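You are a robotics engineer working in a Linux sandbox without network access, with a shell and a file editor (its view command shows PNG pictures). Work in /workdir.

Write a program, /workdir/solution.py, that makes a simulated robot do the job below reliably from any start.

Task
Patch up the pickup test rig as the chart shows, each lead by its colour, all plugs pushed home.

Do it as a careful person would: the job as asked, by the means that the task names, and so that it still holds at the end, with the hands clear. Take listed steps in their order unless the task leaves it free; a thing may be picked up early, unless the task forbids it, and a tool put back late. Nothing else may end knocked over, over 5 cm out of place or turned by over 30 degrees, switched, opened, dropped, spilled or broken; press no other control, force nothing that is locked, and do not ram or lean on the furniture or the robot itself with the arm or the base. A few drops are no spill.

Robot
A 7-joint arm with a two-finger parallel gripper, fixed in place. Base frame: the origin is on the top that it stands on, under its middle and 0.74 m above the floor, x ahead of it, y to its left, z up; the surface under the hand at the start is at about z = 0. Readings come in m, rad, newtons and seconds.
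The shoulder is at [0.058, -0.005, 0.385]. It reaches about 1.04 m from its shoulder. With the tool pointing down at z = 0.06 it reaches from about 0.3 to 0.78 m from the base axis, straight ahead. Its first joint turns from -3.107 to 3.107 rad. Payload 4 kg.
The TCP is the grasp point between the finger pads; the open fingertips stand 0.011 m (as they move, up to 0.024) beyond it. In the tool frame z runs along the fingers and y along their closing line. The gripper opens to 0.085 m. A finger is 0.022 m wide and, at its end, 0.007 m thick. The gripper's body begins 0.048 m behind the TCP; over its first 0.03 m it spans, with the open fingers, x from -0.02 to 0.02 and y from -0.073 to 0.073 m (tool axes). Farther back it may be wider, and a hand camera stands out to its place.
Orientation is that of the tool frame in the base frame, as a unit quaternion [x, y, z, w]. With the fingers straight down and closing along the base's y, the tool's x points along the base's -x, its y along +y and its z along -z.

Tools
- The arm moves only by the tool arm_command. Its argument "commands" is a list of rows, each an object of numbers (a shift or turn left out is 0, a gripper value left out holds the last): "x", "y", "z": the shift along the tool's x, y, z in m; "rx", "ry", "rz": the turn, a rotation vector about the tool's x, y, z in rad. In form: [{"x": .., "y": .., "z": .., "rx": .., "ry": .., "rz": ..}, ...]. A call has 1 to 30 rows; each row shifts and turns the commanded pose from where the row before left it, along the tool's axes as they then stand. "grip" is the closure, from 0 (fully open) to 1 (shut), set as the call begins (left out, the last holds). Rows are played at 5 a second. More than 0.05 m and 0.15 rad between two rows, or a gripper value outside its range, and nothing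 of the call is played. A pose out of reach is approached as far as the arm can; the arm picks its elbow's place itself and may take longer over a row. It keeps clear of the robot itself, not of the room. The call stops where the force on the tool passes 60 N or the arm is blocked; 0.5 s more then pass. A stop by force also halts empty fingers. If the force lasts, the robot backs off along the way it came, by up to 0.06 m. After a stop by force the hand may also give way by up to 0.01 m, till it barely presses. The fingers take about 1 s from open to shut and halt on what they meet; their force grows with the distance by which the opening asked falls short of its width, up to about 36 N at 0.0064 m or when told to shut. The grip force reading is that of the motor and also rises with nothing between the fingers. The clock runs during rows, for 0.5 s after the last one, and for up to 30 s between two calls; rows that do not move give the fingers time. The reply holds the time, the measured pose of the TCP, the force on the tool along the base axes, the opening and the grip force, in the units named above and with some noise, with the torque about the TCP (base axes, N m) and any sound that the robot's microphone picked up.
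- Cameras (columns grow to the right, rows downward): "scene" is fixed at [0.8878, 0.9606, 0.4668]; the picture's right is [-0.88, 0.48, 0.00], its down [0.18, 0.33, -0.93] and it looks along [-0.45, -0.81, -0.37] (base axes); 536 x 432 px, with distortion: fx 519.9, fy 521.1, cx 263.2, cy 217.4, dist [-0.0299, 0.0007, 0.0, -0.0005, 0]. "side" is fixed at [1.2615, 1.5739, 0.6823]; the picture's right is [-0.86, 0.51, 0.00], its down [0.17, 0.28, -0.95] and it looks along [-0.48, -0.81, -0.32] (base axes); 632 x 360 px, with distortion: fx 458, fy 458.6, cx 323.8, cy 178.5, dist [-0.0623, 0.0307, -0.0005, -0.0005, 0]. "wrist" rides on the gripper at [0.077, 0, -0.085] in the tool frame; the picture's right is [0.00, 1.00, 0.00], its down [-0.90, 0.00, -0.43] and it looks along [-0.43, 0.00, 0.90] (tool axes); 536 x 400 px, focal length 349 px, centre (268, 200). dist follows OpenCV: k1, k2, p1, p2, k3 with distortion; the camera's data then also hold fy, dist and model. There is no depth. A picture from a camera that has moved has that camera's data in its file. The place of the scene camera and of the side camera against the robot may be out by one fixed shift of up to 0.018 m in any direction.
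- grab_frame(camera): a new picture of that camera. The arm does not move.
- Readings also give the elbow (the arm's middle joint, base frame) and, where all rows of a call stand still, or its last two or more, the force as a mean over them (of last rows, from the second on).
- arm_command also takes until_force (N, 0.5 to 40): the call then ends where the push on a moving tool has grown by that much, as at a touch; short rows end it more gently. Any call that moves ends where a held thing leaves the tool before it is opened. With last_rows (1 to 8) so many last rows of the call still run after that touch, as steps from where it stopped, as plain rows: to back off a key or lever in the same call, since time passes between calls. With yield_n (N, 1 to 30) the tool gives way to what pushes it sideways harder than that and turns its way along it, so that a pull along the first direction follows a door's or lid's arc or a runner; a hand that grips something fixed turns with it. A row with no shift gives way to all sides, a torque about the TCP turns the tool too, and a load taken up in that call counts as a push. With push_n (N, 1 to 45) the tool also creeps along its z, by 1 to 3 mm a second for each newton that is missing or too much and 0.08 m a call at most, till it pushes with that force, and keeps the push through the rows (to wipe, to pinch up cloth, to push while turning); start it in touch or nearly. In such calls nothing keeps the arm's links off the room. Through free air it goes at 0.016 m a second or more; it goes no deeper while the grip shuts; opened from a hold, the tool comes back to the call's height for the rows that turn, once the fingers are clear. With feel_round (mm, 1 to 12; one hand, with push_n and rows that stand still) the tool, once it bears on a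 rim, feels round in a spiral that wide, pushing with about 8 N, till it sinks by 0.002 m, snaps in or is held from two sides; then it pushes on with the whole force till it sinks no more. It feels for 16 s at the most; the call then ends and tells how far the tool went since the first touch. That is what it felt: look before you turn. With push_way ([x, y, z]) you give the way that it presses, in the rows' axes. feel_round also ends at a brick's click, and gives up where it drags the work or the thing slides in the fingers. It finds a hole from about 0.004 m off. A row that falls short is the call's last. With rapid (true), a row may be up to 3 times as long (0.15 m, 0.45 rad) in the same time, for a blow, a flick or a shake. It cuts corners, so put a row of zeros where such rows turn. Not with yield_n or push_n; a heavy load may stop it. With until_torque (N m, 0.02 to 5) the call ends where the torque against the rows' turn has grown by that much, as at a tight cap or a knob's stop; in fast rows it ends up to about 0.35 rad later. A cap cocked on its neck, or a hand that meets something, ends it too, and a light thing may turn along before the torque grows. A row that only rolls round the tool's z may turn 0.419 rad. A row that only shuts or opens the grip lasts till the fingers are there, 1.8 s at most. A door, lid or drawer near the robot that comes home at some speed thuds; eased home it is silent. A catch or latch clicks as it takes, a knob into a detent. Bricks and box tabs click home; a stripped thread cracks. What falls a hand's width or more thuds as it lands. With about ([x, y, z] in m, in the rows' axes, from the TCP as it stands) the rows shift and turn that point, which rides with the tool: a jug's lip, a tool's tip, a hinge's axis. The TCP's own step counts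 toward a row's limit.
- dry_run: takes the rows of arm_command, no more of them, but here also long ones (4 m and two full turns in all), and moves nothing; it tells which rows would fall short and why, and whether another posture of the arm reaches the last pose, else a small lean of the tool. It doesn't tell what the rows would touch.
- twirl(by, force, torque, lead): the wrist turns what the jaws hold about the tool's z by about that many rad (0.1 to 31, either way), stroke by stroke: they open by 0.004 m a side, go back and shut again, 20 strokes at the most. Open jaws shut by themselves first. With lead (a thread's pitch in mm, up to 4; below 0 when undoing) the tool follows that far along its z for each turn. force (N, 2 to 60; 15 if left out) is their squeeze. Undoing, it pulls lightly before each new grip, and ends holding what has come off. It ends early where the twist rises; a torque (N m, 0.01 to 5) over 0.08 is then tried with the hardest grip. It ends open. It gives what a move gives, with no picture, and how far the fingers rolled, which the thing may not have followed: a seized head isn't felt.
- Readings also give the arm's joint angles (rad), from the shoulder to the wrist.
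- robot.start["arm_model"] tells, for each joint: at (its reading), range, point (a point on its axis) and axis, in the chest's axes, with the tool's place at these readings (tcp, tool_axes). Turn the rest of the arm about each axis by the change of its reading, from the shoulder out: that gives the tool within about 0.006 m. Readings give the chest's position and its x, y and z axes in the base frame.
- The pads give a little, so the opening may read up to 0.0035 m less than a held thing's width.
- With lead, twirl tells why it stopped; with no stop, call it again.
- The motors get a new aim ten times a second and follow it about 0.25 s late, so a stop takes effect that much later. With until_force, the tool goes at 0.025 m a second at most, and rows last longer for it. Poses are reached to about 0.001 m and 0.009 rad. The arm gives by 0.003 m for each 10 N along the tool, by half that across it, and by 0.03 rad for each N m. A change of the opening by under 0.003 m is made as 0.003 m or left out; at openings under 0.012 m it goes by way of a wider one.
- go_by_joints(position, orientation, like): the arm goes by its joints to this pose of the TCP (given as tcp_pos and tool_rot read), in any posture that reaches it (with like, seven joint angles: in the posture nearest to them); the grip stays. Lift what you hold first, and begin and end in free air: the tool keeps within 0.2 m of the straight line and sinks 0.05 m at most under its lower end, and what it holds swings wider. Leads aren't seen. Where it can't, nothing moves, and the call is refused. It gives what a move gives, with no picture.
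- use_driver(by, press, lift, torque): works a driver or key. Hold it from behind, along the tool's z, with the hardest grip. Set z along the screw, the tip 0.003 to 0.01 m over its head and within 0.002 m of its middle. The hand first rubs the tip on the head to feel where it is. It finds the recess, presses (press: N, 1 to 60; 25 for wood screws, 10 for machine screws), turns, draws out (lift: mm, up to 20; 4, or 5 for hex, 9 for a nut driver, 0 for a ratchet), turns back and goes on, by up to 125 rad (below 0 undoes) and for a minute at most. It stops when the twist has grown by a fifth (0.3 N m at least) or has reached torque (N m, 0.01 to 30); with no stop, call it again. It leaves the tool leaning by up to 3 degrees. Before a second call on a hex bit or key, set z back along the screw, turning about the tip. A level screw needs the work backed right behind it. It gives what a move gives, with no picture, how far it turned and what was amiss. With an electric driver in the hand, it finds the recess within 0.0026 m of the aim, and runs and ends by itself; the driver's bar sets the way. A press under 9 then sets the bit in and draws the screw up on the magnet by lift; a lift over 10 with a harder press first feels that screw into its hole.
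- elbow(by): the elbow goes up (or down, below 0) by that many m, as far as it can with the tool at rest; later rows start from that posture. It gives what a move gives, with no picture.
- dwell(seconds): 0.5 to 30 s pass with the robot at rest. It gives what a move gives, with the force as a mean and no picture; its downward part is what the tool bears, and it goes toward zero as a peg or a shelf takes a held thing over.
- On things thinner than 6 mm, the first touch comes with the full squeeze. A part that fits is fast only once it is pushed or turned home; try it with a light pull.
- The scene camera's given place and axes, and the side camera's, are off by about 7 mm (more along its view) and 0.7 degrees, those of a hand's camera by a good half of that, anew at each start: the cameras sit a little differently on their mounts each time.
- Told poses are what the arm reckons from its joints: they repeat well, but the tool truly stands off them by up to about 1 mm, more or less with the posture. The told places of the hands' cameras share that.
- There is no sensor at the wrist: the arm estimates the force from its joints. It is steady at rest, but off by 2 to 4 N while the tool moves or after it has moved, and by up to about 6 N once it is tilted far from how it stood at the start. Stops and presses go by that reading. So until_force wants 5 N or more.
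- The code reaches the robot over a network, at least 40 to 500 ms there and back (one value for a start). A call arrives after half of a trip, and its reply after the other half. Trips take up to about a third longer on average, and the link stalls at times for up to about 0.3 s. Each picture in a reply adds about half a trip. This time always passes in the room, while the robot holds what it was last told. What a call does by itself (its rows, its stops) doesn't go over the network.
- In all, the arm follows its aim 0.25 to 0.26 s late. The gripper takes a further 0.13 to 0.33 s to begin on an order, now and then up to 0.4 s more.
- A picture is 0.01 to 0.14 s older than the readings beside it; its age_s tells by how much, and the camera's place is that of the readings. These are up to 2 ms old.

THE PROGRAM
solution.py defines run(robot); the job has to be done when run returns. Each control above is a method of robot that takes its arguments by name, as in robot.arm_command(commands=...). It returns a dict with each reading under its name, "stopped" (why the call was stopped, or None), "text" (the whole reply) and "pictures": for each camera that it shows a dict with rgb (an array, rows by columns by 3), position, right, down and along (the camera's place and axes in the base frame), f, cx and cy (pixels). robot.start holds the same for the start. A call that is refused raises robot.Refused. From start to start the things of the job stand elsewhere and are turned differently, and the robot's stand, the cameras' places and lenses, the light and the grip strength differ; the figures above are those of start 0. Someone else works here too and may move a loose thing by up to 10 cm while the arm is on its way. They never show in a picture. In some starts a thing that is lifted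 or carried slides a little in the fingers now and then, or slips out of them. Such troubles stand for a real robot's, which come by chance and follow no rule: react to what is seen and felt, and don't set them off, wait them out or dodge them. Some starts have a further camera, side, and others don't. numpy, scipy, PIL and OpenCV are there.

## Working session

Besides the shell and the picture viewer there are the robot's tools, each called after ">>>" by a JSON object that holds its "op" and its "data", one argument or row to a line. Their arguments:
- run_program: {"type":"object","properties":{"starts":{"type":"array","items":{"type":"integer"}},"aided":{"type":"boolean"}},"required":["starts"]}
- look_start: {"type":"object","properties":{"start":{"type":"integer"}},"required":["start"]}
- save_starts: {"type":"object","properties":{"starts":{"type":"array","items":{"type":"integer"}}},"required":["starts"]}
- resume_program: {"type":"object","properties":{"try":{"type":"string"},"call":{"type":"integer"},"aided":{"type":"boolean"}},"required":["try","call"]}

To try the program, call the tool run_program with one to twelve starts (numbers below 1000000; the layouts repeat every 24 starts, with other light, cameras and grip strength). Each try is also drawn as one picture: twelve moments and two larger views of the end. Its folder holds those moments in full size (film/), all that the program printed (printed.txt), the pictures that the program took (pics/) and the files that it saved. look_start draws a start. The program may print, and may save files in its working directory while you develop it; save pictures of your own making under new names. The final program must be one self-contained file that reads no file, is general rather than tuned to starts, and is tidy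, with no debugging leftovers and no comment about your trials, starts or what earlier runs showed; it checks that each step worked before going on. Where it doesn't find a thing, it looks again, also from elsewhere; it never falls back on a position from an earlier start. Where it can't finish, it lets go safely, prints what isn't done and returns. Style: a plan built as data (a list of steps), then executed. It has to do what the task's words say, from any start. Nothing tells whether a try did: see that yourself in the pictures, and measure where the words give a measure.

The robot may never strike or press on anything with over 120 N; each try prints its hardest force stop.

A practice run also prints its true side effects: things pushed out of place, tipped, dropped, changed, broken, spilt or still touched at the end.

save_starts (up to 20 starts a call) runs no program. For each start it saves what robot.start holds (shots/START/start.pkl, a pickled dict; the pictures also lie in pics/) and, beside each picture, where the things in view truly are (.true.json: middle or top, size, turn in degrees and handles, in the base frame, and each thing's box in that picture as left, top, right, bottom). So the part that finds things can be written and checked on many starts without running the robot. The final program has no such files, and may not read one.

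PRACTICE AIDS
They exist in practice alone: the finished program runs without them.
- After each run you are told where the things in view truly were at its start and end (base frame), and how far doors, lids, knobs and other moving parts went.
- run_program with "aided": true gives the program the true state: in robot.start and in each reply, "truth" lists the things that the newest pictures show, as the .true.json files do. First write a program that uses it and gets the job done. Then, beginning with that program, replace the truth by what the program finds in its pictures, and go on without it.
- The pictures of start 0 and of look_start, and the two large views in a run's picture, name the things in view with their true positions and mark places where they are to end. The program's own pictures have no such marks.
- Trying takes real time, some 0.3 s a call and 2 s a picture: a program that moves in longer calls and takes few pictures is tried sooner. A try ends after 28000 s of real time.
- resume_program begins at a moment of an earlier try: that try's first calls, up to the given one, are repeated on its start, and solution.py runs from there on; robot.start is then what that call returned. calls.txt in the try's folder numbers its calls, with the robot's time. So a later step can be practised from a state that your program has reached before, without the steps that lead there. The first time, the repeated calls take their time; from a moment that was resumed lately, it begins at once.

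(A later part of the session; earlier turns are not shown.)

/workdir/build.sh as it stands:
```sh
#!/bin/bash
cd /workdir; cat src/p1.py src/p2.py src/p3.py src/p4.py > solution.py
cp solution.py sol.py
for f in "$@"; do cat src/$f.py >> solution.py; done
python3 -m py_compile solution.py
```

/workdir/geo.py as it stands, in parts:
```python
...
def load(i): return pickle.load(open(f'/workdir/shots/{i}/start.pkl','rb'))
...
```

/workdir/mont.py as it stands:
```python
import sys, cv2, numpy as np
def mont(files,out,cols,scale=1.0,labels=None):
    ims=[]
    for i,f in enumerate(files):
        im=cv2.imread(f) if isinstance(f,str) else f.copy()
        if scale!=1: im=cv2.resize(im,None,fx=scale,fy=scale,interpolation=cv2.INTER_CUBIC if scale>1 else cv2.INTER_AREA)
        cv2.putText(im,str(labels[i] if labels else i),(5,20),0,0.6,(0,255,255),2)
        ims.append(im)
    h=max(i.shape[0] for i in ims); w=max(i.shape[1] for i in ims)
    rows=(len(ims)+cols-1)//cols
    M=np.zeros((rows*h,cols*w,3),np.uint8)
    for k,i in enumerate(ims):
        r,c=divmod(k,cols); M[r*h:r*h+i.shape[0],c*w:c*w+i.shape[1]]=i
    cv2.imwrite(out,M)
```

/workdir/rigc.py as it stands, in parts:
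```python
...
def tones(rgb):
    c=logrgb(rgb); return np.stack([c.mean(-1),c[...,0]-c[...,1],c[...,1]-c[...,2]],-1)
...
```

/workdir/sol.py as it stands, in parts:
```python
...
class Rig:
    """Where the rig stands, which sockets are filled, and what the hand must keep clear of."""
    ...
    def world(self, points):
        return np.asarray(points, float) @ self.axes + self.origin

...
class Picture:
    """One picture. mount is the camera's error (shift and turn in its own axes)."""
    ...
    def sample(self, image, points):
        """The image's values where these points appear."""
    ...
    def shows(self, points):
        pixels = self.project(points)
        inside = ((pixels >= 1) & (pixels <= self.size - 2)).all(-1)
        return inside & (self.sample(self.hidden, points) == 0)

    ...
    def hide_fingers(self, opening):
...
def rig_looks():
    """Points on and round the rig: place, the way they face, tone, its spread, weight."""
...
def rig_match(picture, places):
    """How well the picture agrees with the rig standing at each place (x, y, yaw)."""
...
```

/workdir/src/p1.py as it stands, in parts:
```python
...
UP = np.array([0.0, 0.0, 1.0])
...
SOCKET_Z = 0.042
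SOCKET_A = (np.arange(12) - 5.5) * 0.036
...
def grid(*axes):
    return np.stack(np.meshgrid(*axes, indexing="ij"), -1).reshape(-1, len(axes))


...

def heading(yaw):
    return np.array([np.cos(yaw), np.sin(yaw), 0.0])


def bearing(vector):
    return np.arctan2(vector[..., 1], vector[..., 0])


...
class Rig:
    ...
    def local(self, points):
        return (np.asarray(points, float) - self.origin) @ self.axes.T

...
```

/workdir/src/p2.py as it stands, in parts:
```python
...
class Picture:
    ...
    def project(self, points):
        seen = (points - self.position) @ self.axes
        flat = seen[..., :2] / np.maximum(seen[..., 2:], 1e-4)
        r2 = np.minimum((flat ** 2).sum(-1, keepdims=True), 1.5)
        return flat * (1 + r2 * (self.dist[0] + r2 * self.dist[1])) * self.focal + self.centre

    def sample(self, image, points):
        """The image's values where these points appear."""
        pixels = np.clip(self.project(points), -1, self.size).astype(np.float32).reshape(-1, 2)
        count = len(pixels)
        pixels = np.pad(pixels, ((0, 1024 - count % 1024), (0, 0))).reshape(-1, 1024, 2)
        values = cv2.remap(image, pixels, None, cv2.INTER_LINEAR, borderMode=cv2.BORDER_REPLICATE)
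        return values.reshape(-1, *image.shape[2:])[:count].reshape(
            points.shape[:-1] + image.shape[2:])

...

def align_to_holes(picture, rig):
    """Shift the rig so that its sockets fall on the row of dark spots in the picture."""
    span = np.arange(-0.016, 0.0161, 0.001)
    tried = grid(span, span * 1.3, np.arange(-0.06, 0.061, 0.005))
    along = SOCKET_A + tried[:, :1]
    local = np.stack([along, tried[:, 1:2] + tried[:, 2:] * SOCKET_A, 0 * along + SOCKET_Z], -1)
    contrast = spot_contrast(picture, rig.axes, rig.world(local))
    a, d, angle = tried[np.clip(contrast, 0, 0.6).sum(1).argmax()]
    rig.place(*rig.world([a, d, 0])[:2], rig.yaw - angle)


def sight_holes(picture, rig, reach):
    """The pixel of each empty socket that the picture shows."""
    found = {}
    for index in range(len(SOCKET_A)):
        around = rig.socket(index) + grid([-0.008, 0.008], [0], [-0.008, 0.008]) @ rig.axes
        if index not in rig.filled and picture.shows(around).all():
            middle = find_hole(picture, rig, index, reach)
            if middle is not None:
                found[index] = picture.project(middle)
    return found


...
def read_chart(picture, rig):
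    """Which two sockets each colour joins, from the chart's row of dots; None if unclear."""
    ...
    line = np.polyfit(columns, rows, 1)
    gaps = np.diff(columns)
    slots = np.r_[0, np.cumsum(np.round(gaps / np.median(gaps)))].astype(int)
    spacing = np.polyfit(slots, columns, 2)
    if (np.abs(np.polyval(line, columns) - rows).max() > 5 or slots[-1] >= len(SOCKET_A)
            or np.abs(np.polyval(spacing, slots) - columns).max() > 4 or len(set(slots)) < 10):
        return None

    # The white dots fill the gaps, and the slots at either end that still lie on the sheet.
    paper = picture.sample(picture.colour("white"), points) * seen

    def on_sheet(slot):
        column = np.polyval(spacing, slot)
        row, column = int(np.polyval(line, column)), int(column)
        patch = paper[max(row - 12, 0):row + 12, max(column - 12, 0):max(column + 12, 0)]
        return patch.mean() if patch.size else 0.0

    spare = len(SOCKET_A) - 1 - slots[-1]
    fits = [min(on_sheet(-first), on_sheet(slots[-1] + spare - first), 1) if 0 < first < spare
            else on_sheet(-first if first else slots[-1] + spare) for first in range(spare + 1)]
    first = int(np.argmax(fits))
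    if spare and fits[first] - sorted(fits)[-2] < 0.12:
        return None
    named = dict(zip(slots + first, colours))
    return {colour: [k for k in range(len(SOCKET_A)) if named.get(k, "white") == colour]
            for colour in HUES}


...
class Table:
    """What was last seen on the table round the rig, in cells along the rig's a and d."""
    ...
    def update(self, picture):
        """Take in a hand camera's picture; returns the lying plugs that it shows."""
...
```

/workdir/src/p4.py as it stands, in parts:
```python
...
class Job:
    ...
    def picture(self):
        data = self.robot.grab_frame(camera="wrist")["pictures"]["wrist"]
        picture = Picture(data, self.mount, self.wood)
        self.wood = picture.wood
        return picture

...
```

```bash
cd /workdir && for s in 1 12 18; do echo == $s; cat runs/009_start$s/log.txt | cut -c1-200; ls runs/009_start$s/pics; done; python3 - <<'E'
import glob
from mont import mont
fs=[];lb=[]
for s in (1,12,18):
    g=sorted(glob.glob(f'runs/009_start{s}/pics/*_wrist.png'))
    g=[x for x in g if '000_' not in x][:3]
    fs+=g; lb+=[f'{s}:{x.split("/")[-1][:3]}' for x in g]
mont(fs,'tmp/m.png',3,1.0,lb)
E
```

```text
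== 1
coarse [0.324  0.382  6.2483] 56.887556615580294
  #2 arm t=4 n=5 p=[0.2042, 0.3858, 0.3297] F=[0.0, -0.4, 0.5] w=0.0851 q=[1.2, 0.3, -0.0, 1.7, 0.0, 1.1, 1.9]  
  #3 picture
wrist [0.3545 0.463  0.008 ] 25.35926283133762
[0.3494 0.456  0.    ] -0.001999999999999967 8
  #5 arm t=7 n=7 p=[0.3699, 0.4566, 0.4007] F=[-0.6, 0.5, 0.4] w=0.0851 q=[1.4, 0.4, 0.2, 1.5, 0.6, 1.1, 1.7]  
  #6 picture
{'white': [0, 2], 'red': [1, 4], 'yellow': [3, 8], 'blue': [5, 9], 'green': [6, 10], 'purple': [7, 11]}
  #8 arm t=10 n=12 p=[0.1494, 0.7866, 0.3] F=[-0.2, 0.3, 0.6] w=0.0851 q=[1.4, 1.1, -0.0, 0.5, 0.0, 1.2, 1.2]  
  #9 picture
0
  #11 arm t=13 n=10 p=[0.2898, 0.5757, 0.1002] F=[0.1, -0.1, -0.2] w=0.0851 q=[1.2, 1.0, 0.0, 1.2, 0.0, 0.9, 1.3]  
  #12 picture
4
[ 0.0018 -0.001   0.0069  0.0039  0.0042 -0.0018] 0.45832282023470156 [0.3453 0.458  0.    ] -0.005396510038090554
  #14 arm t=16 n=11 p=[0.285, 0.3384, 0.1007] F=[0.8, 0.3, 0.3] w=0.0851 q=[0.8, 0.8, -0.3, 2.0, 0.5, 0.5, 2.3]  
  #15 picture
4
[ 0.0016 -0.0017  0.0068  0.0026  0.005  -0.0028] 0.44264686821801275 [0.3449 0.4582 0.    ] -0.003542032146167145
  #17 arm t=19 n=10 p=[0.1434, 0.1289, 0.2996] F=[0.5, 0.1, 0.2] w=0.0851 q=[0.4, -0.3, -0.4, 2.4, -0.1, 1.0, 2.9]  
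  #18 picture
5
[ 0.001  -0.0017  0.0069  0.0022  0.0056 -0.0047] 0.40806367275045574 [0.345  0.4579 0.    ] -0.0014586556045055085
000_scene.json
000_scene.png
000_side.json
000_side.png
000_wrist.json
000_wrist.png
003_wrist.json
003_wrist.png
007_wrist.json
007_wrist.png
011_wrist.json
011_wrist.png
014_wrist.json
014_wrist.png
018_wrist.json
018_wrist.png
021_wrist.json
021_wrist.png
== 12
coarse [0.564  0.0995 4.7124] 32.76149079056519
  #2 arm t=7 n=15 p=[0.5639, 0.2197, 0.3295] F=[0.3, -2.2, -0.2] w=0.0853 q=[0.2, 0.7, -0.4, 1.2, 0.2, 1.3, 1.0]  
  #3 picture
wrist [0.45   0.1125 4.7124] 21.66511828735443
[0.438 0.106 0.   ] 4.71238898038469 11
  #5 arm t=10 n=7 p=[0.4378, 0.0855, 0.4008] F=[-0.4, -1.1, 1.4] w=0.0853 q=[0.4, 0.4, -0.2, 1.5, 0.6, 1.6, 0.8]  
  #6 picture
None
  #8 arm t=13 n=12 p=[0.7685, 0.3054, 0.3] F=[-0.1, 0.3, -0.5] w=0.0853 q=[0.4, 1.1, -0.3, 0.4, 0.3, 1.3, 0.6]  
  #9 picture
1
  #11 arm t=16 n=10 p=[0.5584, 0.1655, 0.0998] F=[0.1, -0.5, 0.6] w=0.0853 q=[0.2, 0.9, -0.2, 1.6, 0.3, 0.7, 0.4]  
  #12 picture
5
[-0.002   0.0032 -0.0046  0.0023  0.0049  0.0026] 0.37187667568010513 [0.4368 0.1037 0.    ] 4.707314588352763
  #14 arm t=19 n=11 p=[0.3173, 0.165, 0.1008] F=[-0.2, -1.2, -1.6] w=0.0853 q=[0.4, 0.7, -0.3, 2.3, 0.8, 0.2, 0.8]  
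  #15 picture
5
[-0.0025  0.0037 -0.0049  0.0041  0.005   0.0018] 0.38941341018456294 [0.4364 0.1039 0.    ] 4.707655616662331
  #17 arm t=22 n=10 p=[0.1073, 0.305, 0.3] F=[0.9, -1.0, -2.5] w=0.0853 q=[0.7, 0.2, -0.8, 2.1, 0.2, 0.9, 0.4]  
  #18 picture
5
[-0.0032  0.0039 -0.0049  0.0044  0.0063 -0.0006] 0.3762236097851108 [0.4361 0.1037 0.    ] 4.71026889200668
000_scene.json
000_scene.png
000_side.json
000_side.png
000_wrist.json
000_wrist.png
004_wrist.json
004_wrist.png
007_wrist.json
007_wrist.png
011_wrist.json
011_wrist.png
014_wrist.json
014_wrist.png
018_wrist.json
018_wrist.png
021_wrist.json
021_wrist.png
== 18
coarse [ 0.345  -0.091   6.2563] 48.11576287953031
  #2 arm t=6 n=12 p=[0.2247, -0.0879, 0.3298] F=[0.0, 1.8, 1.0] w=0.0851 q=[0.4, -0.3, 0.7, 2.3, 0.2, 1.1, -3.0]  
  #3 picture
wrist [ 0.4475 -0.164   3.1496] 11.32179870034422
[ 0.4268 -0.1732  0.    ] 3.124592653589793 2
  #5 arm t=13 n=26 p=[0.4062, -0.1734, 0.3998] F=[-0.9, 1.7, 0.2] w=0.0851 q=[-0.1, 0.6, 0.4, 1.2, 0.0, 1.9, 0.5]  
  #6 picture
None
  #8 arm t=17 n=12 p=[0.6193, -0.5099, 0.3004] F=[-5.5, 4.9, 1.0] w=0.0851 q=[-0.6, 1.0, 0.4, 0.6, -0.4, 1.3, 0.3]  
  #9 picture
0
  #11 arm t=20 n=10 p=[0.4842, -0.2947, 0.0999] F=[1.1, 1.7, 0.7] w=0.0851 q=[-0.4, 0.9, 0.4, 1.6, -0.4, 0.7, 0.3]  
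  #12 picture
0
  #14 arm t=24 n=11 p=[0.4888, -0.0542, 0.1001] F=[-0.1, 1.5, 1.2] w=0.0851 q=[-0.1, 0.8, 0.1, 1.9, -0.1, 0.5, 0.8]  
  #15 picture
0
  #17 arm t=27 n=10 p=[0.5968, 0.1334, 0.2735] F=[-3.2, 0.4, -1.8] w=0.0851 q=[0.3, 0.7, 0.2, 1.3, -0.2, 1.2, 0.3] stopped in row 10: the arm was blocked (hand on something outside); the commanded pos
TROUBLE the arm was stopped: stopped in row 10: the arm was blocked (hand on something outside); the commanded pose is now the measured one
000_scene.json
000_scene.png
000_side.json
000_side.png
000_wrist.json
000_wrist.png
004_wrist.json
004_wrist.png
008_wrist.json
008_wrist.png
011_wrist.json
011_wrist.png
015_wrist.json
015_wrist.png
018_wrist.json
018_wrist.png
```

View /workdir/tmp/m.png

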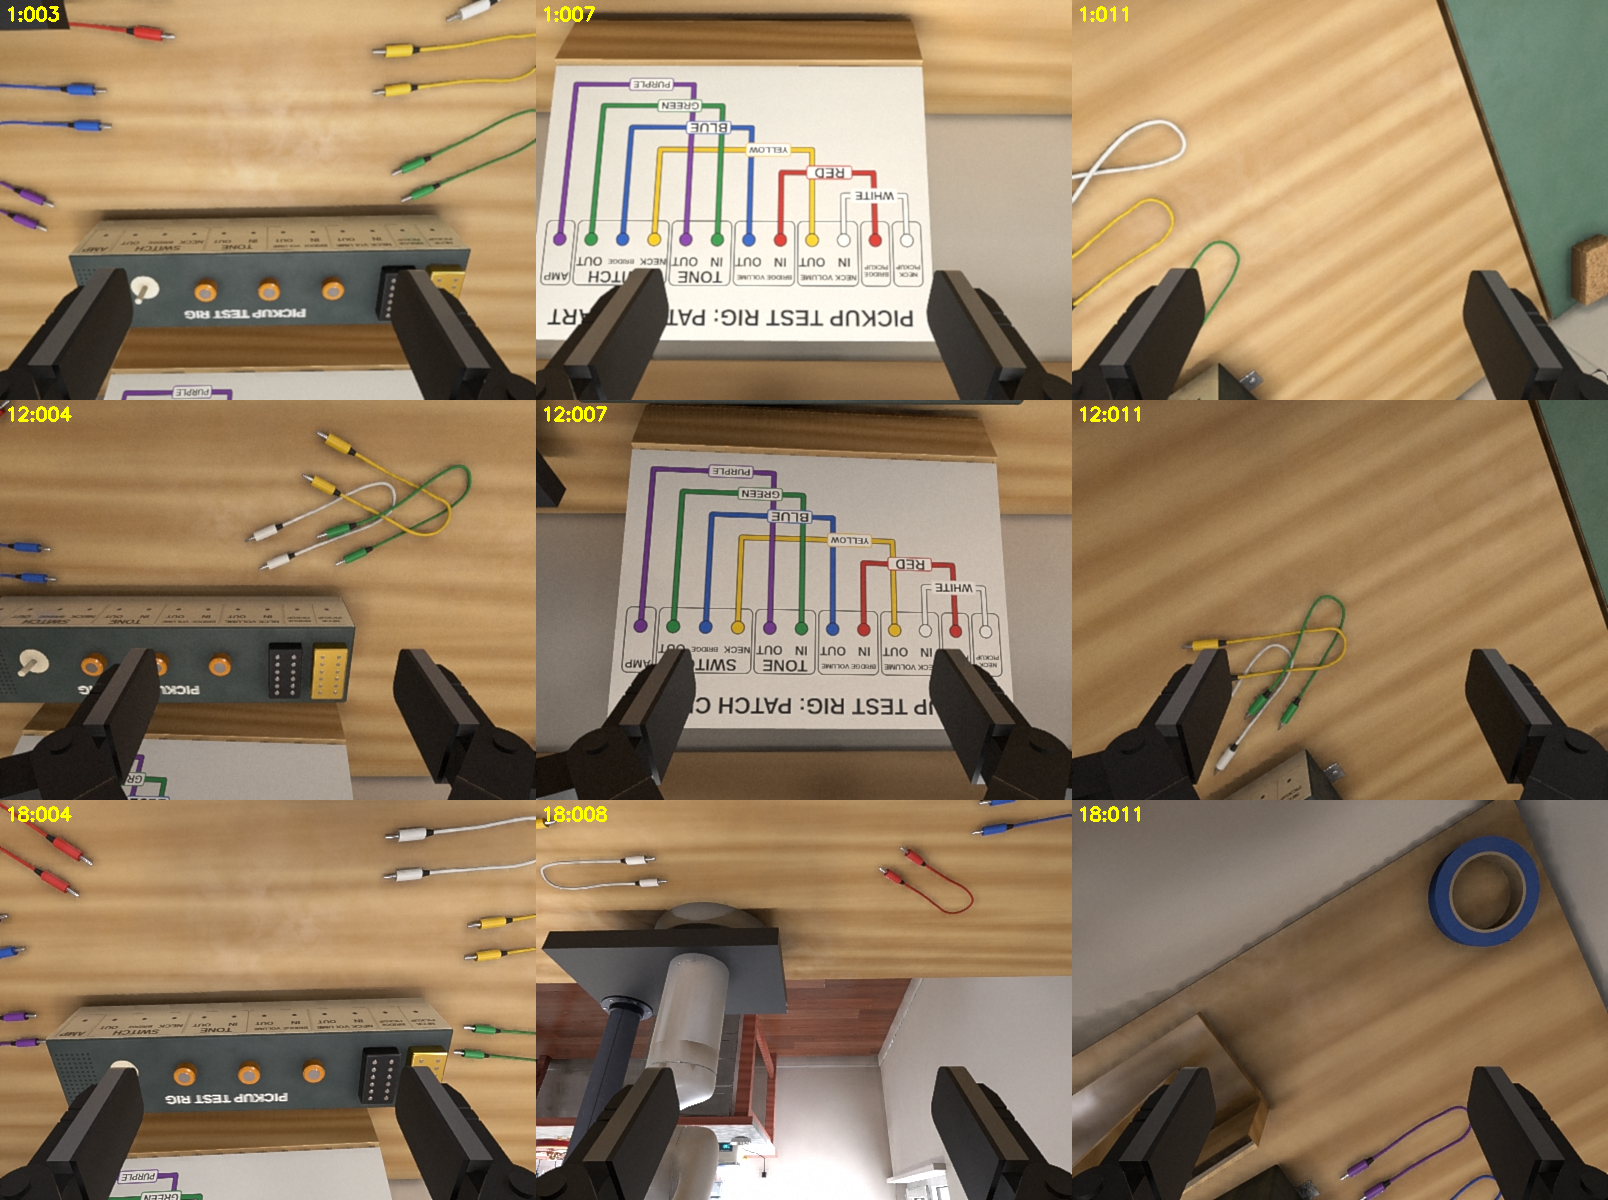

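```bash
cd /workdir && cat > off.py <<'E'
import glob,pickle,cv2,numpy as np,os,re
np.set_printoptions(precision=4,suppress=True,linewidth=200)
import sol as S
from mont import mont
def rundir(tag): return sorted(glob.glob(f'/workdir/runs/{tag}'))[-1]
def datas(run):
    pk=sorted(glob.glob(run+'/p[0-9][0-9][0-9]*.pkl'),key=lambda s:int(re.findall(r'p(\d+)\.pkl',s)[0]))
    im=[x for x in sorted(glob.glob(run+'/pics/*_wrist.png'),key=lambda s:int(os.path.basename(s).split('_')[0])) if not os.path.basename(x).startswith('000_')]
    out={}
    for a,b in zip(pk,im):
        d=pickle.load(open(a,'rb')); d['file']=b; out[int(re.findall(r'p(\d+)\.pkl',a)[0])]=d
    return out
def pic(d,mount=None,hide=True,wood=None):
    d=dict(d); d['rgb']=cv2.imread(d['file'])[...,::-1].copy()
    p=S.Picture(d,d['mount'] if mount is None else mount,wood if wood is not None else d.get('wood'))
    if hide: p.hide_fingers(d['width'])
    return p
def rig_of(d):
    r=S.Rig(*d['rig'][:3]); r.filled=d['rig'][3]; return r
E
python3 - <<'E'
from off import *
L=S.rig_looks()
for s,pl in ((1,(0.345,0.386,0)),(12,(0.436,0.104,4.71)),(18,(0.35,-0.09,-0.0))):
    D=datas(f'runs/009_start{s}'); p=pic(D[3]); r=S.Rig(*pl)
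    print(s,p.wood,S.rig_match(p,np.array([pl])))
    P=r.world(L[:,:3]); T=p.sample(cv2.GaussianBlur(p.tones,(0,0),1),P); v=p.shows(P)
    for t in np.unique(L[:,6:9],axis=0):
        m=(L[:,6:9]==t).all(1)&v
        if m.any(): print('  ',t,m.sum(),np.median(T[m],0),T[m].std(0))
E
```

```text
1 [5.0741 0.201  0.3355] [15.7488]
   [-0.8  -0.19 -0.28] 3 [-0.0988 -0.0749 -0.0646] [0.1897 0.0977 0.1127]
   [-0.47 -0.25 -0.31] 16 [-0.409  -0.2614 -0.3097] [0.2265 0.0245 0.005 ]
   [-0.12 -0.05 -0.11] 19 [-0.2758 -0.0465 -0.0535] [0.1042 0.0185 0.0105]
   [0. 0. 0.] 18 [ 0.033  -0.0172 -0.0336] [0.2157 0.2019 0.0976]
12 [4.752  0.2537 0.3935] [18.6577]
   [-0.8  -0.19 -0.28] 11 [-0.4511 -0.1802 -0.3454] [0.364  0.0894 0.2295]
   [-0.47 -0.25 -0.31] 15 [-0.389  -0.2957 -0.3327] [0.0904 0.0112 0.0094]
   [-0.12 -0.05 -0.11] 18 [-0.011  -0.0835 -0.1576] [0.0925 0.0092 0.013 ]
   [0. 0. 0.] 18 [ 0.1167 -0.02   -0.0292] [0.1721 0.0468 0.153 ]
   [ 0.1  -0.1   0.05] 6 [ 0.1404 -0.0401  0.2143] [0.0647 0.0104 0.0899]
18 [4.8429 0.2476 0.3819] [5.5824]
   [-0.8  -0.19 -0.28] 4 [ 0.1319 -0.1081 -0.1707] [0.2691 0.1009 0.1137]
   [-0.47 -0.25 -0.31] 18 [-0.3917 -0.3008 -0.3637] [0.0926 0.0226 0.0091]
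   [-0.12 -0.05 -0.11] 20 [ 0.0205 -0.1002 -0.1669] [0.081  0.0204 0.0317]
   [0. 0. 0.] 21 [ 0.1628 -0.0472 -0.0751] [0.2436 0.0935 0.1031]
   [ 0.1  -0.1   0.05] 1 [ 0.2716 -0.0568 -0.0703] [0. 0. 0.]
```

```bash
cd /workdir && python3 - <<'E'
import re
s=open('src/p2.py').read()
# back-projection
s=s.replace('''    def sample(self, image, points):''','''    def onto(self, pixels, point, normal):
        """Where the rays through a hand camera's pixels meet a plane."""
        rays = np.c_[(np.atleast_2d(pixels) - self.centre) / self.focal, np.ones(np.size(pixels) // 2)]
        rays = rays @ self.axes.T
        return self.position + rays * ((point - self.position) @ normal / (rays @ normal))[:, None]

    def sample(self, image, points):''')
a=s.index('def align_to_holes'); b=s.index('def sight_holes')
s=s[:a]+'''def find_socket_row(picture):
    """The rig's place (x, y, yaw) from the longest row of dark spots that has the sockets'
    pitch, and how many spots that row has."""
    light = cv2.GaussianBlur(picture.tones[..., 0], (0, 0), 0.6)
    ring = ((0, 4), (0, -4), (3, 0), (-3, 0), (2, 3), (2, -3), (-2, 3), (-2, -3))
    dip = np.sort([np.roll(light, shift, (0, 1)) for shift in ring], 0)[1] - light
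    peaks = (dip > 0.07) & (dip == ndimage.maximum_filter(dip, 5)) & (picture.hidden == 0)
    rows, columns = np.nonzero(peaks & (light > -0.95))
    order = np.argsort(-dip[rows, columns])[:500]
    rows, columns = rows[order], columns[order]
    spots, depth = picture.onto(np.c_[columns, rows], UP * SOCKET_Z, UP), dip[rows, columns]
    gaps = np.linalg.norm(spots[:, None] - spots, axis=-1)
    best, row = 0.0, spots[:0]
    for first, second in np.argwhere(np.abs(gaps - 0.036) < 0.003):
        chain = [first, second]
        while len(chain) < len(SOCKET_A):
            way = spots[chain[-1]] - spots[first]
            off = np.linalg.norm(spots - spots[chain[-1]] - 0.036 * unit(way), axis=1)
            if off.min() > 0.0035:
                break
            chain.append(off.argmin())
        pitch = gaps[first, chain[-1]] / (len(chain) - 1)
        score = np.minimum(depth[chain], 0.3).sum()
        if score > best and len(chain) > 4 and abs(pitch - 0.036) < 0.0012:
            best, row = score, spots[chain]
    if not len(row):
        return None, 0
    step = np.polyfit(np.arange(len(row)), row, 1)[0]
    cut = ~picture.shows(np.array([row[0] - 1.3 * step, row[-1] + 1.3 * step]))
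    middle = row.mean(0) + step * (len(SOCKET_A) - len(row)) / 2 * (int(cut[1]) - int(cut[0]))
    inward = np.cross(UP, step)
    inward *= np.sign(inward @ (middle - picture.position))
    return np.r_[middle[:2], bearing(inward)], len(row)


'''+s[b:]
a=s.index("    # The white dots fill"); b=s.index("    named = dict")
s=s[:a]+'''    # The white dots are outlines. They fill the gaps, and as many slots at the ends as are left.
    light = picture.sample(np.ascontiguousarray(picture.tones[..., 0]), points)
    circle = np.exp(1j * np.arange(16) * np.pi / 8)

    def outlined(slot):
        column = np.polyval(spacing, slot)
        middles = grid(np.arange(-4, 5), np.arange(-4, 5)) @ [1, 1j]
        middles = middles + column + 1j * np.polyval(line, column)
        radii = np.median(gaps) * np.array([0.08, 0.18, 0.3])
        spots = middles[:, None, None] + radii[:, None] * circle
        inner, edge, outer = ndimage.map_coordinates(
            light, [spots.imag, spots.real], order=1, mode="nearest").transpose(1, 0, 2)
        return np.percentile(np.minimum(inner, outer) - edge, 35, axis=1).max()

    fits = [min(outlined(k - first) for k in range(len(SOCKET_A)) if k - first not in slots)
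            for first in range(len(SOCKET_A) - slots[-1])]
    first = int(np.argmax(fits))
    if fits[first] < 0.02 + 1.5 * max([0.0] + sorted(fits)[:-1]):
        return None
'''+s[b:]
open('src/p2.py','w').write(s)
s=open('src/p1.py').read()
s=s.replace('''def heading(yaw):''','''def unit(vector):
    return vector / np.linalg.norm(vector, axis=-1, keepdims=True)


def heading(yaw):''')
open('src/p1.py','w').write(s)
E
sed -i 's/^    first = int(np.argmax(fits))/    first = int(np.argmax(fits)); print(fits)/' src/p2.py; ./build.sh; sed -i 's/; print(fits)//' src/p2.py; python3 - <<'E'
from off import *
import time
for s in (1,12,18):
    D=datas(f'runs/009_start{s}'); p=pic(D[3]); t=time.time()
    print(s,S.find_socket_row(p),time.time()-t)
    if s!=18: print(S.read_chart(pic(D[6]),rig_of(D[6])))
    for k in list(D)[1:]: print('   ',k,S.find_socket_row(pic(D[k])))
E
```

```text
1 (array([ 0.3485,  0.3819, -0.0065]), 12) 0.04169583320617676
[np.float32(-0.0027593672), np.float32(0.18926917)]
{'white': [0, 2], 'red': [1, 4], 'yellow': [3, 8], 'blue': [5, 9], 'green': [6, 10], 'purple': [7, 11]}
    6 (None, 0)
    9 (None, 0)
    12 (None, 0)
    15 (None, 0)
    18 (array([0.3442, 0.3851, 0.0021]), 7)
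12 (array([ 0.438 ,  0.106 , -1.5731]), 12) 0.046587467193603516
[np.float32(-0.0010459125), np.float32(0.24114323)]
{'white': [0, 2], 'red': [1, 4], 'yellow': [3, 8], 'blue': [5, 9], 'green': [6, 10], 'purple': [7, 11]}
    6 (None, 0)
    9 (None, 0)
    12 (array([ 0.5567,  0.1335, -1.5742]), 6)
    15 (None, 0)
    18 (array([ 0.4353,  0.1032, -1.5732]), 6)
18 (array([ 0.3472, -0.1138,  0.0045]), 12) 0.047014713287353516
    6 (None, 0)
    9 (array([ 0.6931, -0.5382,  0.0006]), 8)
    12 (array([ 0.5485, -0.2656,  0.059 ]), 5)
    15 (None, 0)
```

```bash
cd /workdir && ./build.sh && cat >> off.py <<'E'
BGR={'white':(255,255,255),'red':(0,0,255),'yellow':(0,255,255),'blue':(255,120,0),'green':(0,255,0),'purple':(255,0,200)}
def draw(p,plugs,scale=1):
    im=cv2.resize(p.rgb[...,::-1],None,fx=scale,fy=scale,interpolation=cv2.INTER_CUBIC)
    for g in plugs:
        side=np.cross(g.way,S.UP); side/=np.linalg.norm(side)
        q=np.array([g.tip,g.tip-0.014*g.way+0.009*side,g.tip-0.05*g.way+0.009*side,g.tip-0.05*g.way-0.009*side,g.tip-0.014*g.way-0.009*side])
        px=((p.project(q)+0.5)*scale-0.5)
        cv2.polylines(im,[(px*16).astype(np.int32)],True,BGR[g.colour],1,cv2.LINE_AA,4)
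        cv2.putText(im,'%.2f'%g.score,tuple(px[0].astype(int)),0,0.35,(0,0,0),1)
    return im
def tablemap(t):
    pal=np.array([(40,40,40),(120,160,190),(0,0,0)]+[BGR[c] for c in S.HUES],np.uint8)
    im=pal[t.cells].transpose(1,0,2).copy()
    for g in t.plugs:
        f=lambda x:tuple(((t.rig.local(x)[:2]-t.corner)/t.CELL).astype(int))
        cv2.arrowedLine(im,f(g.tip-0.05*g.way),f(g.tip+0.01*g.way),(0,0,128),1,tipLength=0.2)
    return im
E
python3 - <<'E'
from off import *
import time
ims=[]
for s in (1,12,18):
    D=datas(f'runs/009_start{s}'); r=S.Rig(*S.find_socket_row(pic(D[3]))[0]); T=S.Table(r)
    for k in ((3,18) if s!=18 else (3,6)):
        p=pic(D[k]); t=time.time(); f=T.update(p); print(s,k,len(f),time.time()-t)
        ims.append(draw(p,f))
mont(ims,'tmp/m.png',3,1.0)
E
```

```text
1 3 9 0.37307190895080566
1 18 5 0.34804368019104004
12 3 8 0.3454866409301758
12 18 6 0.3627662658691406
18 3 9 0.35427427291870117
18 6 5 0.33388733863830566
```

View /workdir/tmp/m.png

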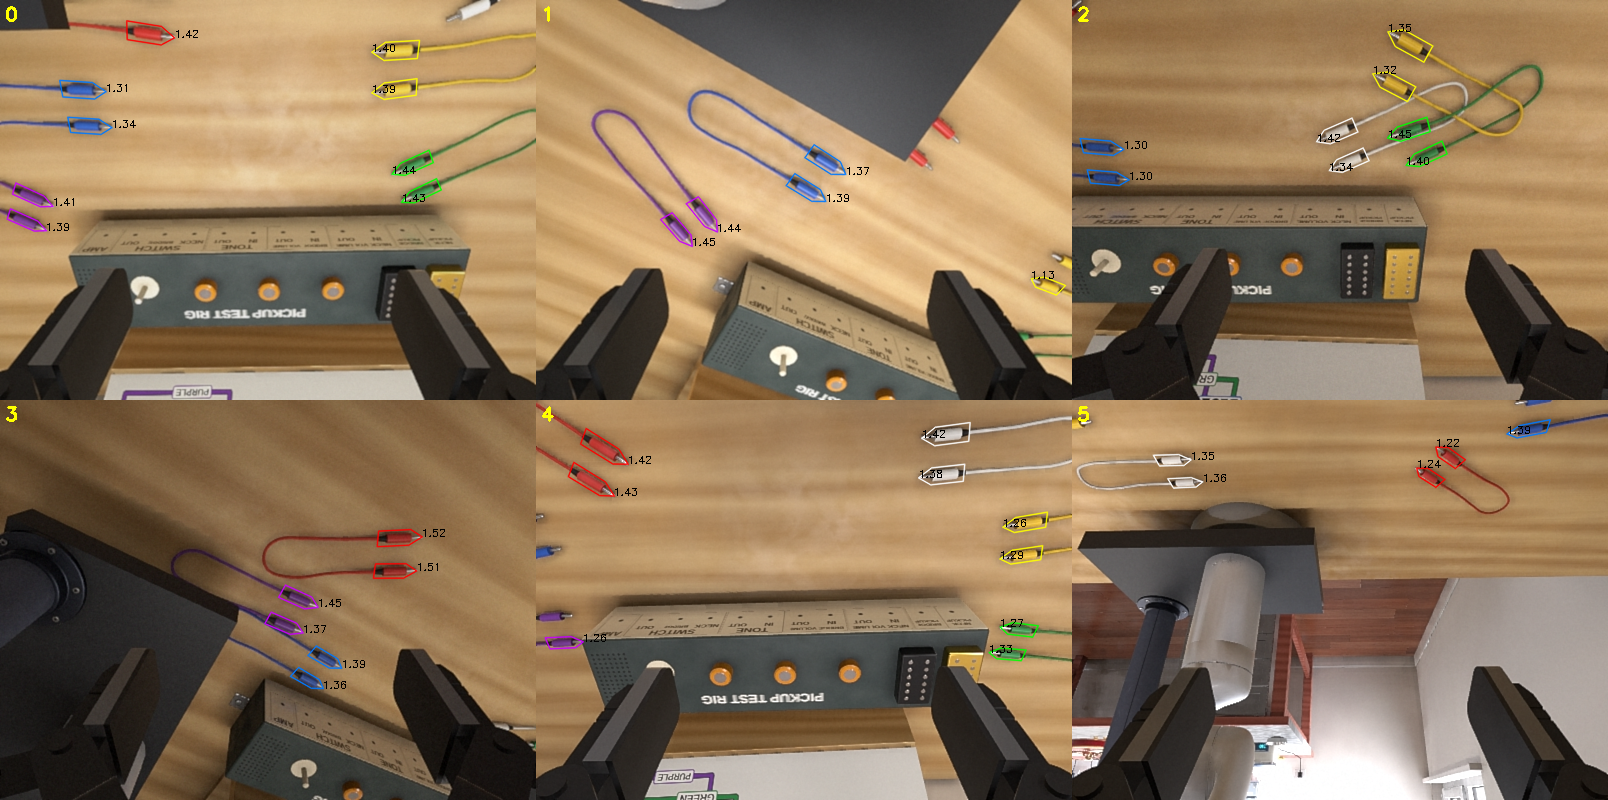

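```bash
cd /workdir && for d in runs/00[2-8]*; do echo $d $(ls $d/pics/*wrist.png | wc -l) $(ls $d | tr '\n' ' ' | cut -c1-100); done; python3 - <<'E'
import glob,cv2
from mont import mont
fs=[];lb=[]
for d in sorted(glob.glob('runs/00[3-6]*')):
    for f in sorted(glob.glob(d+'/pics/*_wrist.png'))[1:]:
        fs.append(cv2.imread(f)[150:400,190:346]); lb.append(d[5:8]+':'+f.split('/')[-1][:3])
mont(fs[:40],'tmp/m.png',10,1.0,lb)
E
```

```text
runs/003_start18 1 pics
runs/004_start0 6 calls.txt face0.pkl face1.pkl face2.pkl faceV.pkl film film.png pics printed.txt solution.py top.pkl
runs/005_start0 12 above.pkl above2.pkl calls.txt closed.pkl down.pkl film film.png front.pkl grip0.5.pkl grip0.7.pkl g
runs/006_start0 11 calls.txt closed.pkl film film.png in.pkl log.txt near.pkl off0_-1.5.pkl off0_1.5.pkl off0_3.pkl off
runs/007_start0 9 calls.txt film film.png high.pkl in.pkl k4.pkl k8.pkl log.txt near.pkl open.pkl pics printed.txt rel
runs/008_start0 1 calls.txt film film.png hang0.pkl hang1.pkl hang2.pkl laid0.pkl laid1.pkl laid2.pkl lift0.15.pkl lif
```

View /workdir/tmp/m.png

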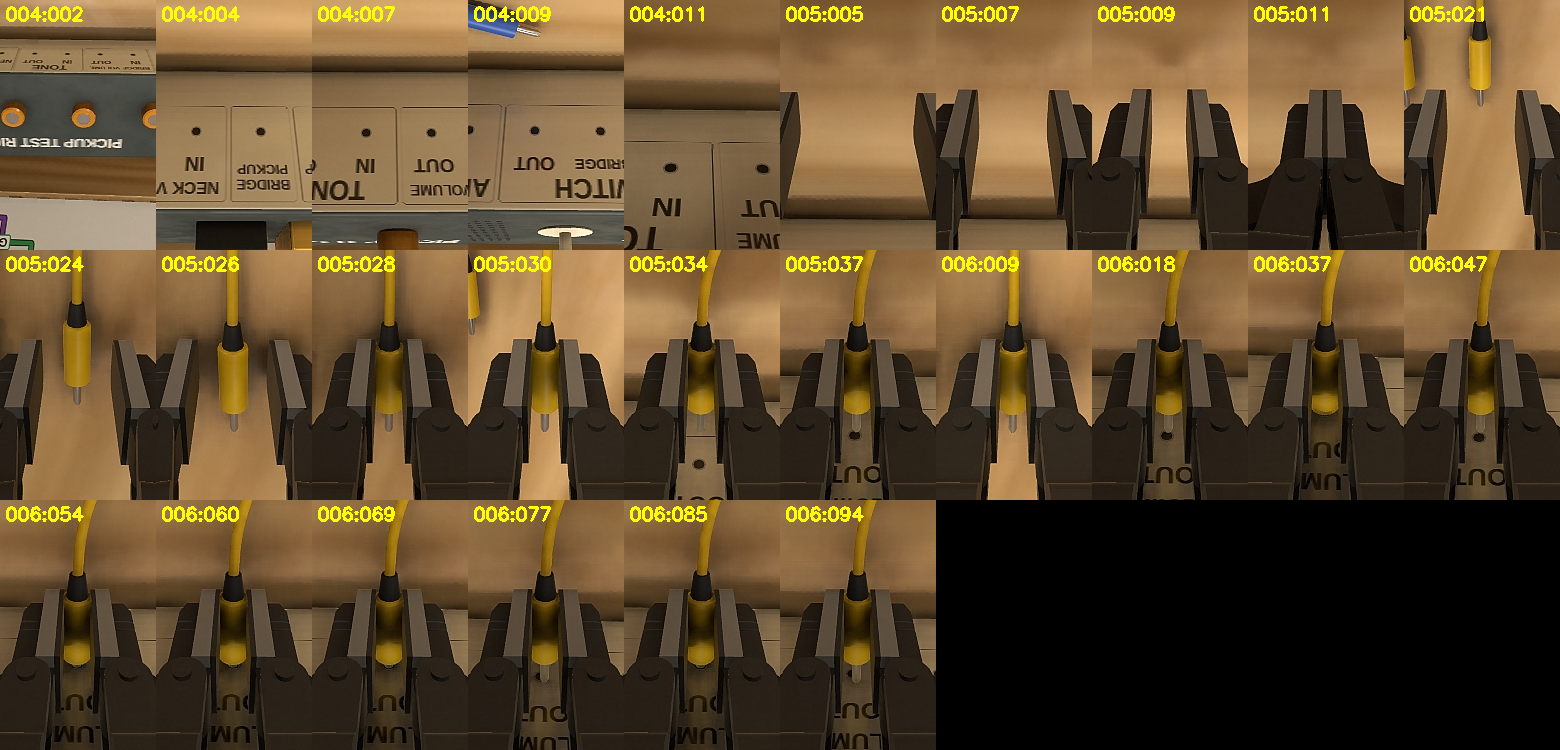

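```bash
cd /workdir && python3 - <<'E'
import pickle,json,glob,numpy as np,sol as S
np.set_printoptions(precision=2,suppress=True,linewidth=200)
R=pickle.load(open('rigs.pkl','rb'))
things={}
for i in range(24):
    r=S.Rig(*R[i][:3]); seen={}
    for f in glob.glob(f'shots/{i}/pics/*.true.json'):
        t=json.load(open(f)); t=t if isinstance(t,list) else t.get('things',t)
        for o in t:
            p=o.get('middle') or o.get('top'); seen[o['name']]=(r.local(p),o.get('size'))
    for n,v in seen.items(): things.setdefault(n,[]).append(v)
for n,v in things.items():
    P=np.array([x[0] for x in v]); print(n[:40],len(v),P.min(0),P.max(0),v[0][1])
E
```

```text
white patch lead 24 [nan nan nan] [nan nan nan] None
white plug 24 [nan nan nan] [nan nan nan] [0.011, 0.011, 0.05]
red patch lead 24 [nan nan nan] [nan nan nan] None
red plug 24 [nan nan nan] [nan nan nan] [0.011, 0.011, 0.05]
yellow patch lead 24 [nan nan nan] [nan nan nan] None
yellow plug 24 [nan nan nan] [nan nan nan] [0.011, 0.011, 0.05]
blue patch lead 24 [nan nan nan] [nan nan nan] None
blue plug 24 [nan nan nan] [nan nan nan] [0.011, 0.011, 0.05]
green patch lead 24 [nan nan nan] [nan nan nan] None
green plug 24 [nan nan nan] [nan nan nan] [0.011, 0.011, 0.05]
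purple patch lead 24 [nan nan nan] [nan nan nan] None
purple plug 2 [nan nan nan] [nan nan nan] [0.011, 0.011, 0.05]
```

```bash
cd /workdir && head -c 500 shots/0/pics/000_scene.true.json; echo; python3 - <<'E'
import pickle,json,glob,numpy as np,sol as S
np.set_printoptions(precision=2,suppress=True,linewidth=200)
R=pickle.load(open('rigs.pkl','rb')); print(R[0])
E
ls shots/0/pics; python3 - <<'E'
import glob,cv2
from mont import mont
fs=[f for i in (0,3,7,13,16,22) for f in glob.glob(f'/workdir/shots/{i}/pics/000_scene.png')]
mont(fs,'/workdir/tmp/m.png',3,1.0,[0,3,7,13,16,22])
E
```

```text
{"time_s": 0.0, "things": [{"name": "white patch lead", "centre": [0.512, 0.418, 0.003], "corners": [[0.525, 0.476, 0.002], [0.461, 0.364, 0.005], [0.496, 0.345, 0.005], [0.55, 0.46, 0.002]], "top_z": 0.005, "box": [287, 306, 324, 360]}, {"name": "white plug", "centre": [0.45, 0.343, 0.006], "size": [0.011, 0.011, 0.05], "yaw": 175.0, "tilt": 90, "foot_top_z": [0.0, 0.011], "box": [307, 291, 316, 307]}, {"name": "white plug", "centre": [0.485, 0.324, 0.006], "size": [0.011, 0.011, 0.05], "yaw": 
[0.52 0.08 5.5 ]
000_scene.json
000_scene.png
000_scene.true.json
000_side.json
000_side.png
000_side.true.json
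000_wrist.json
000_wrist.png
000_wrist.true.json
```

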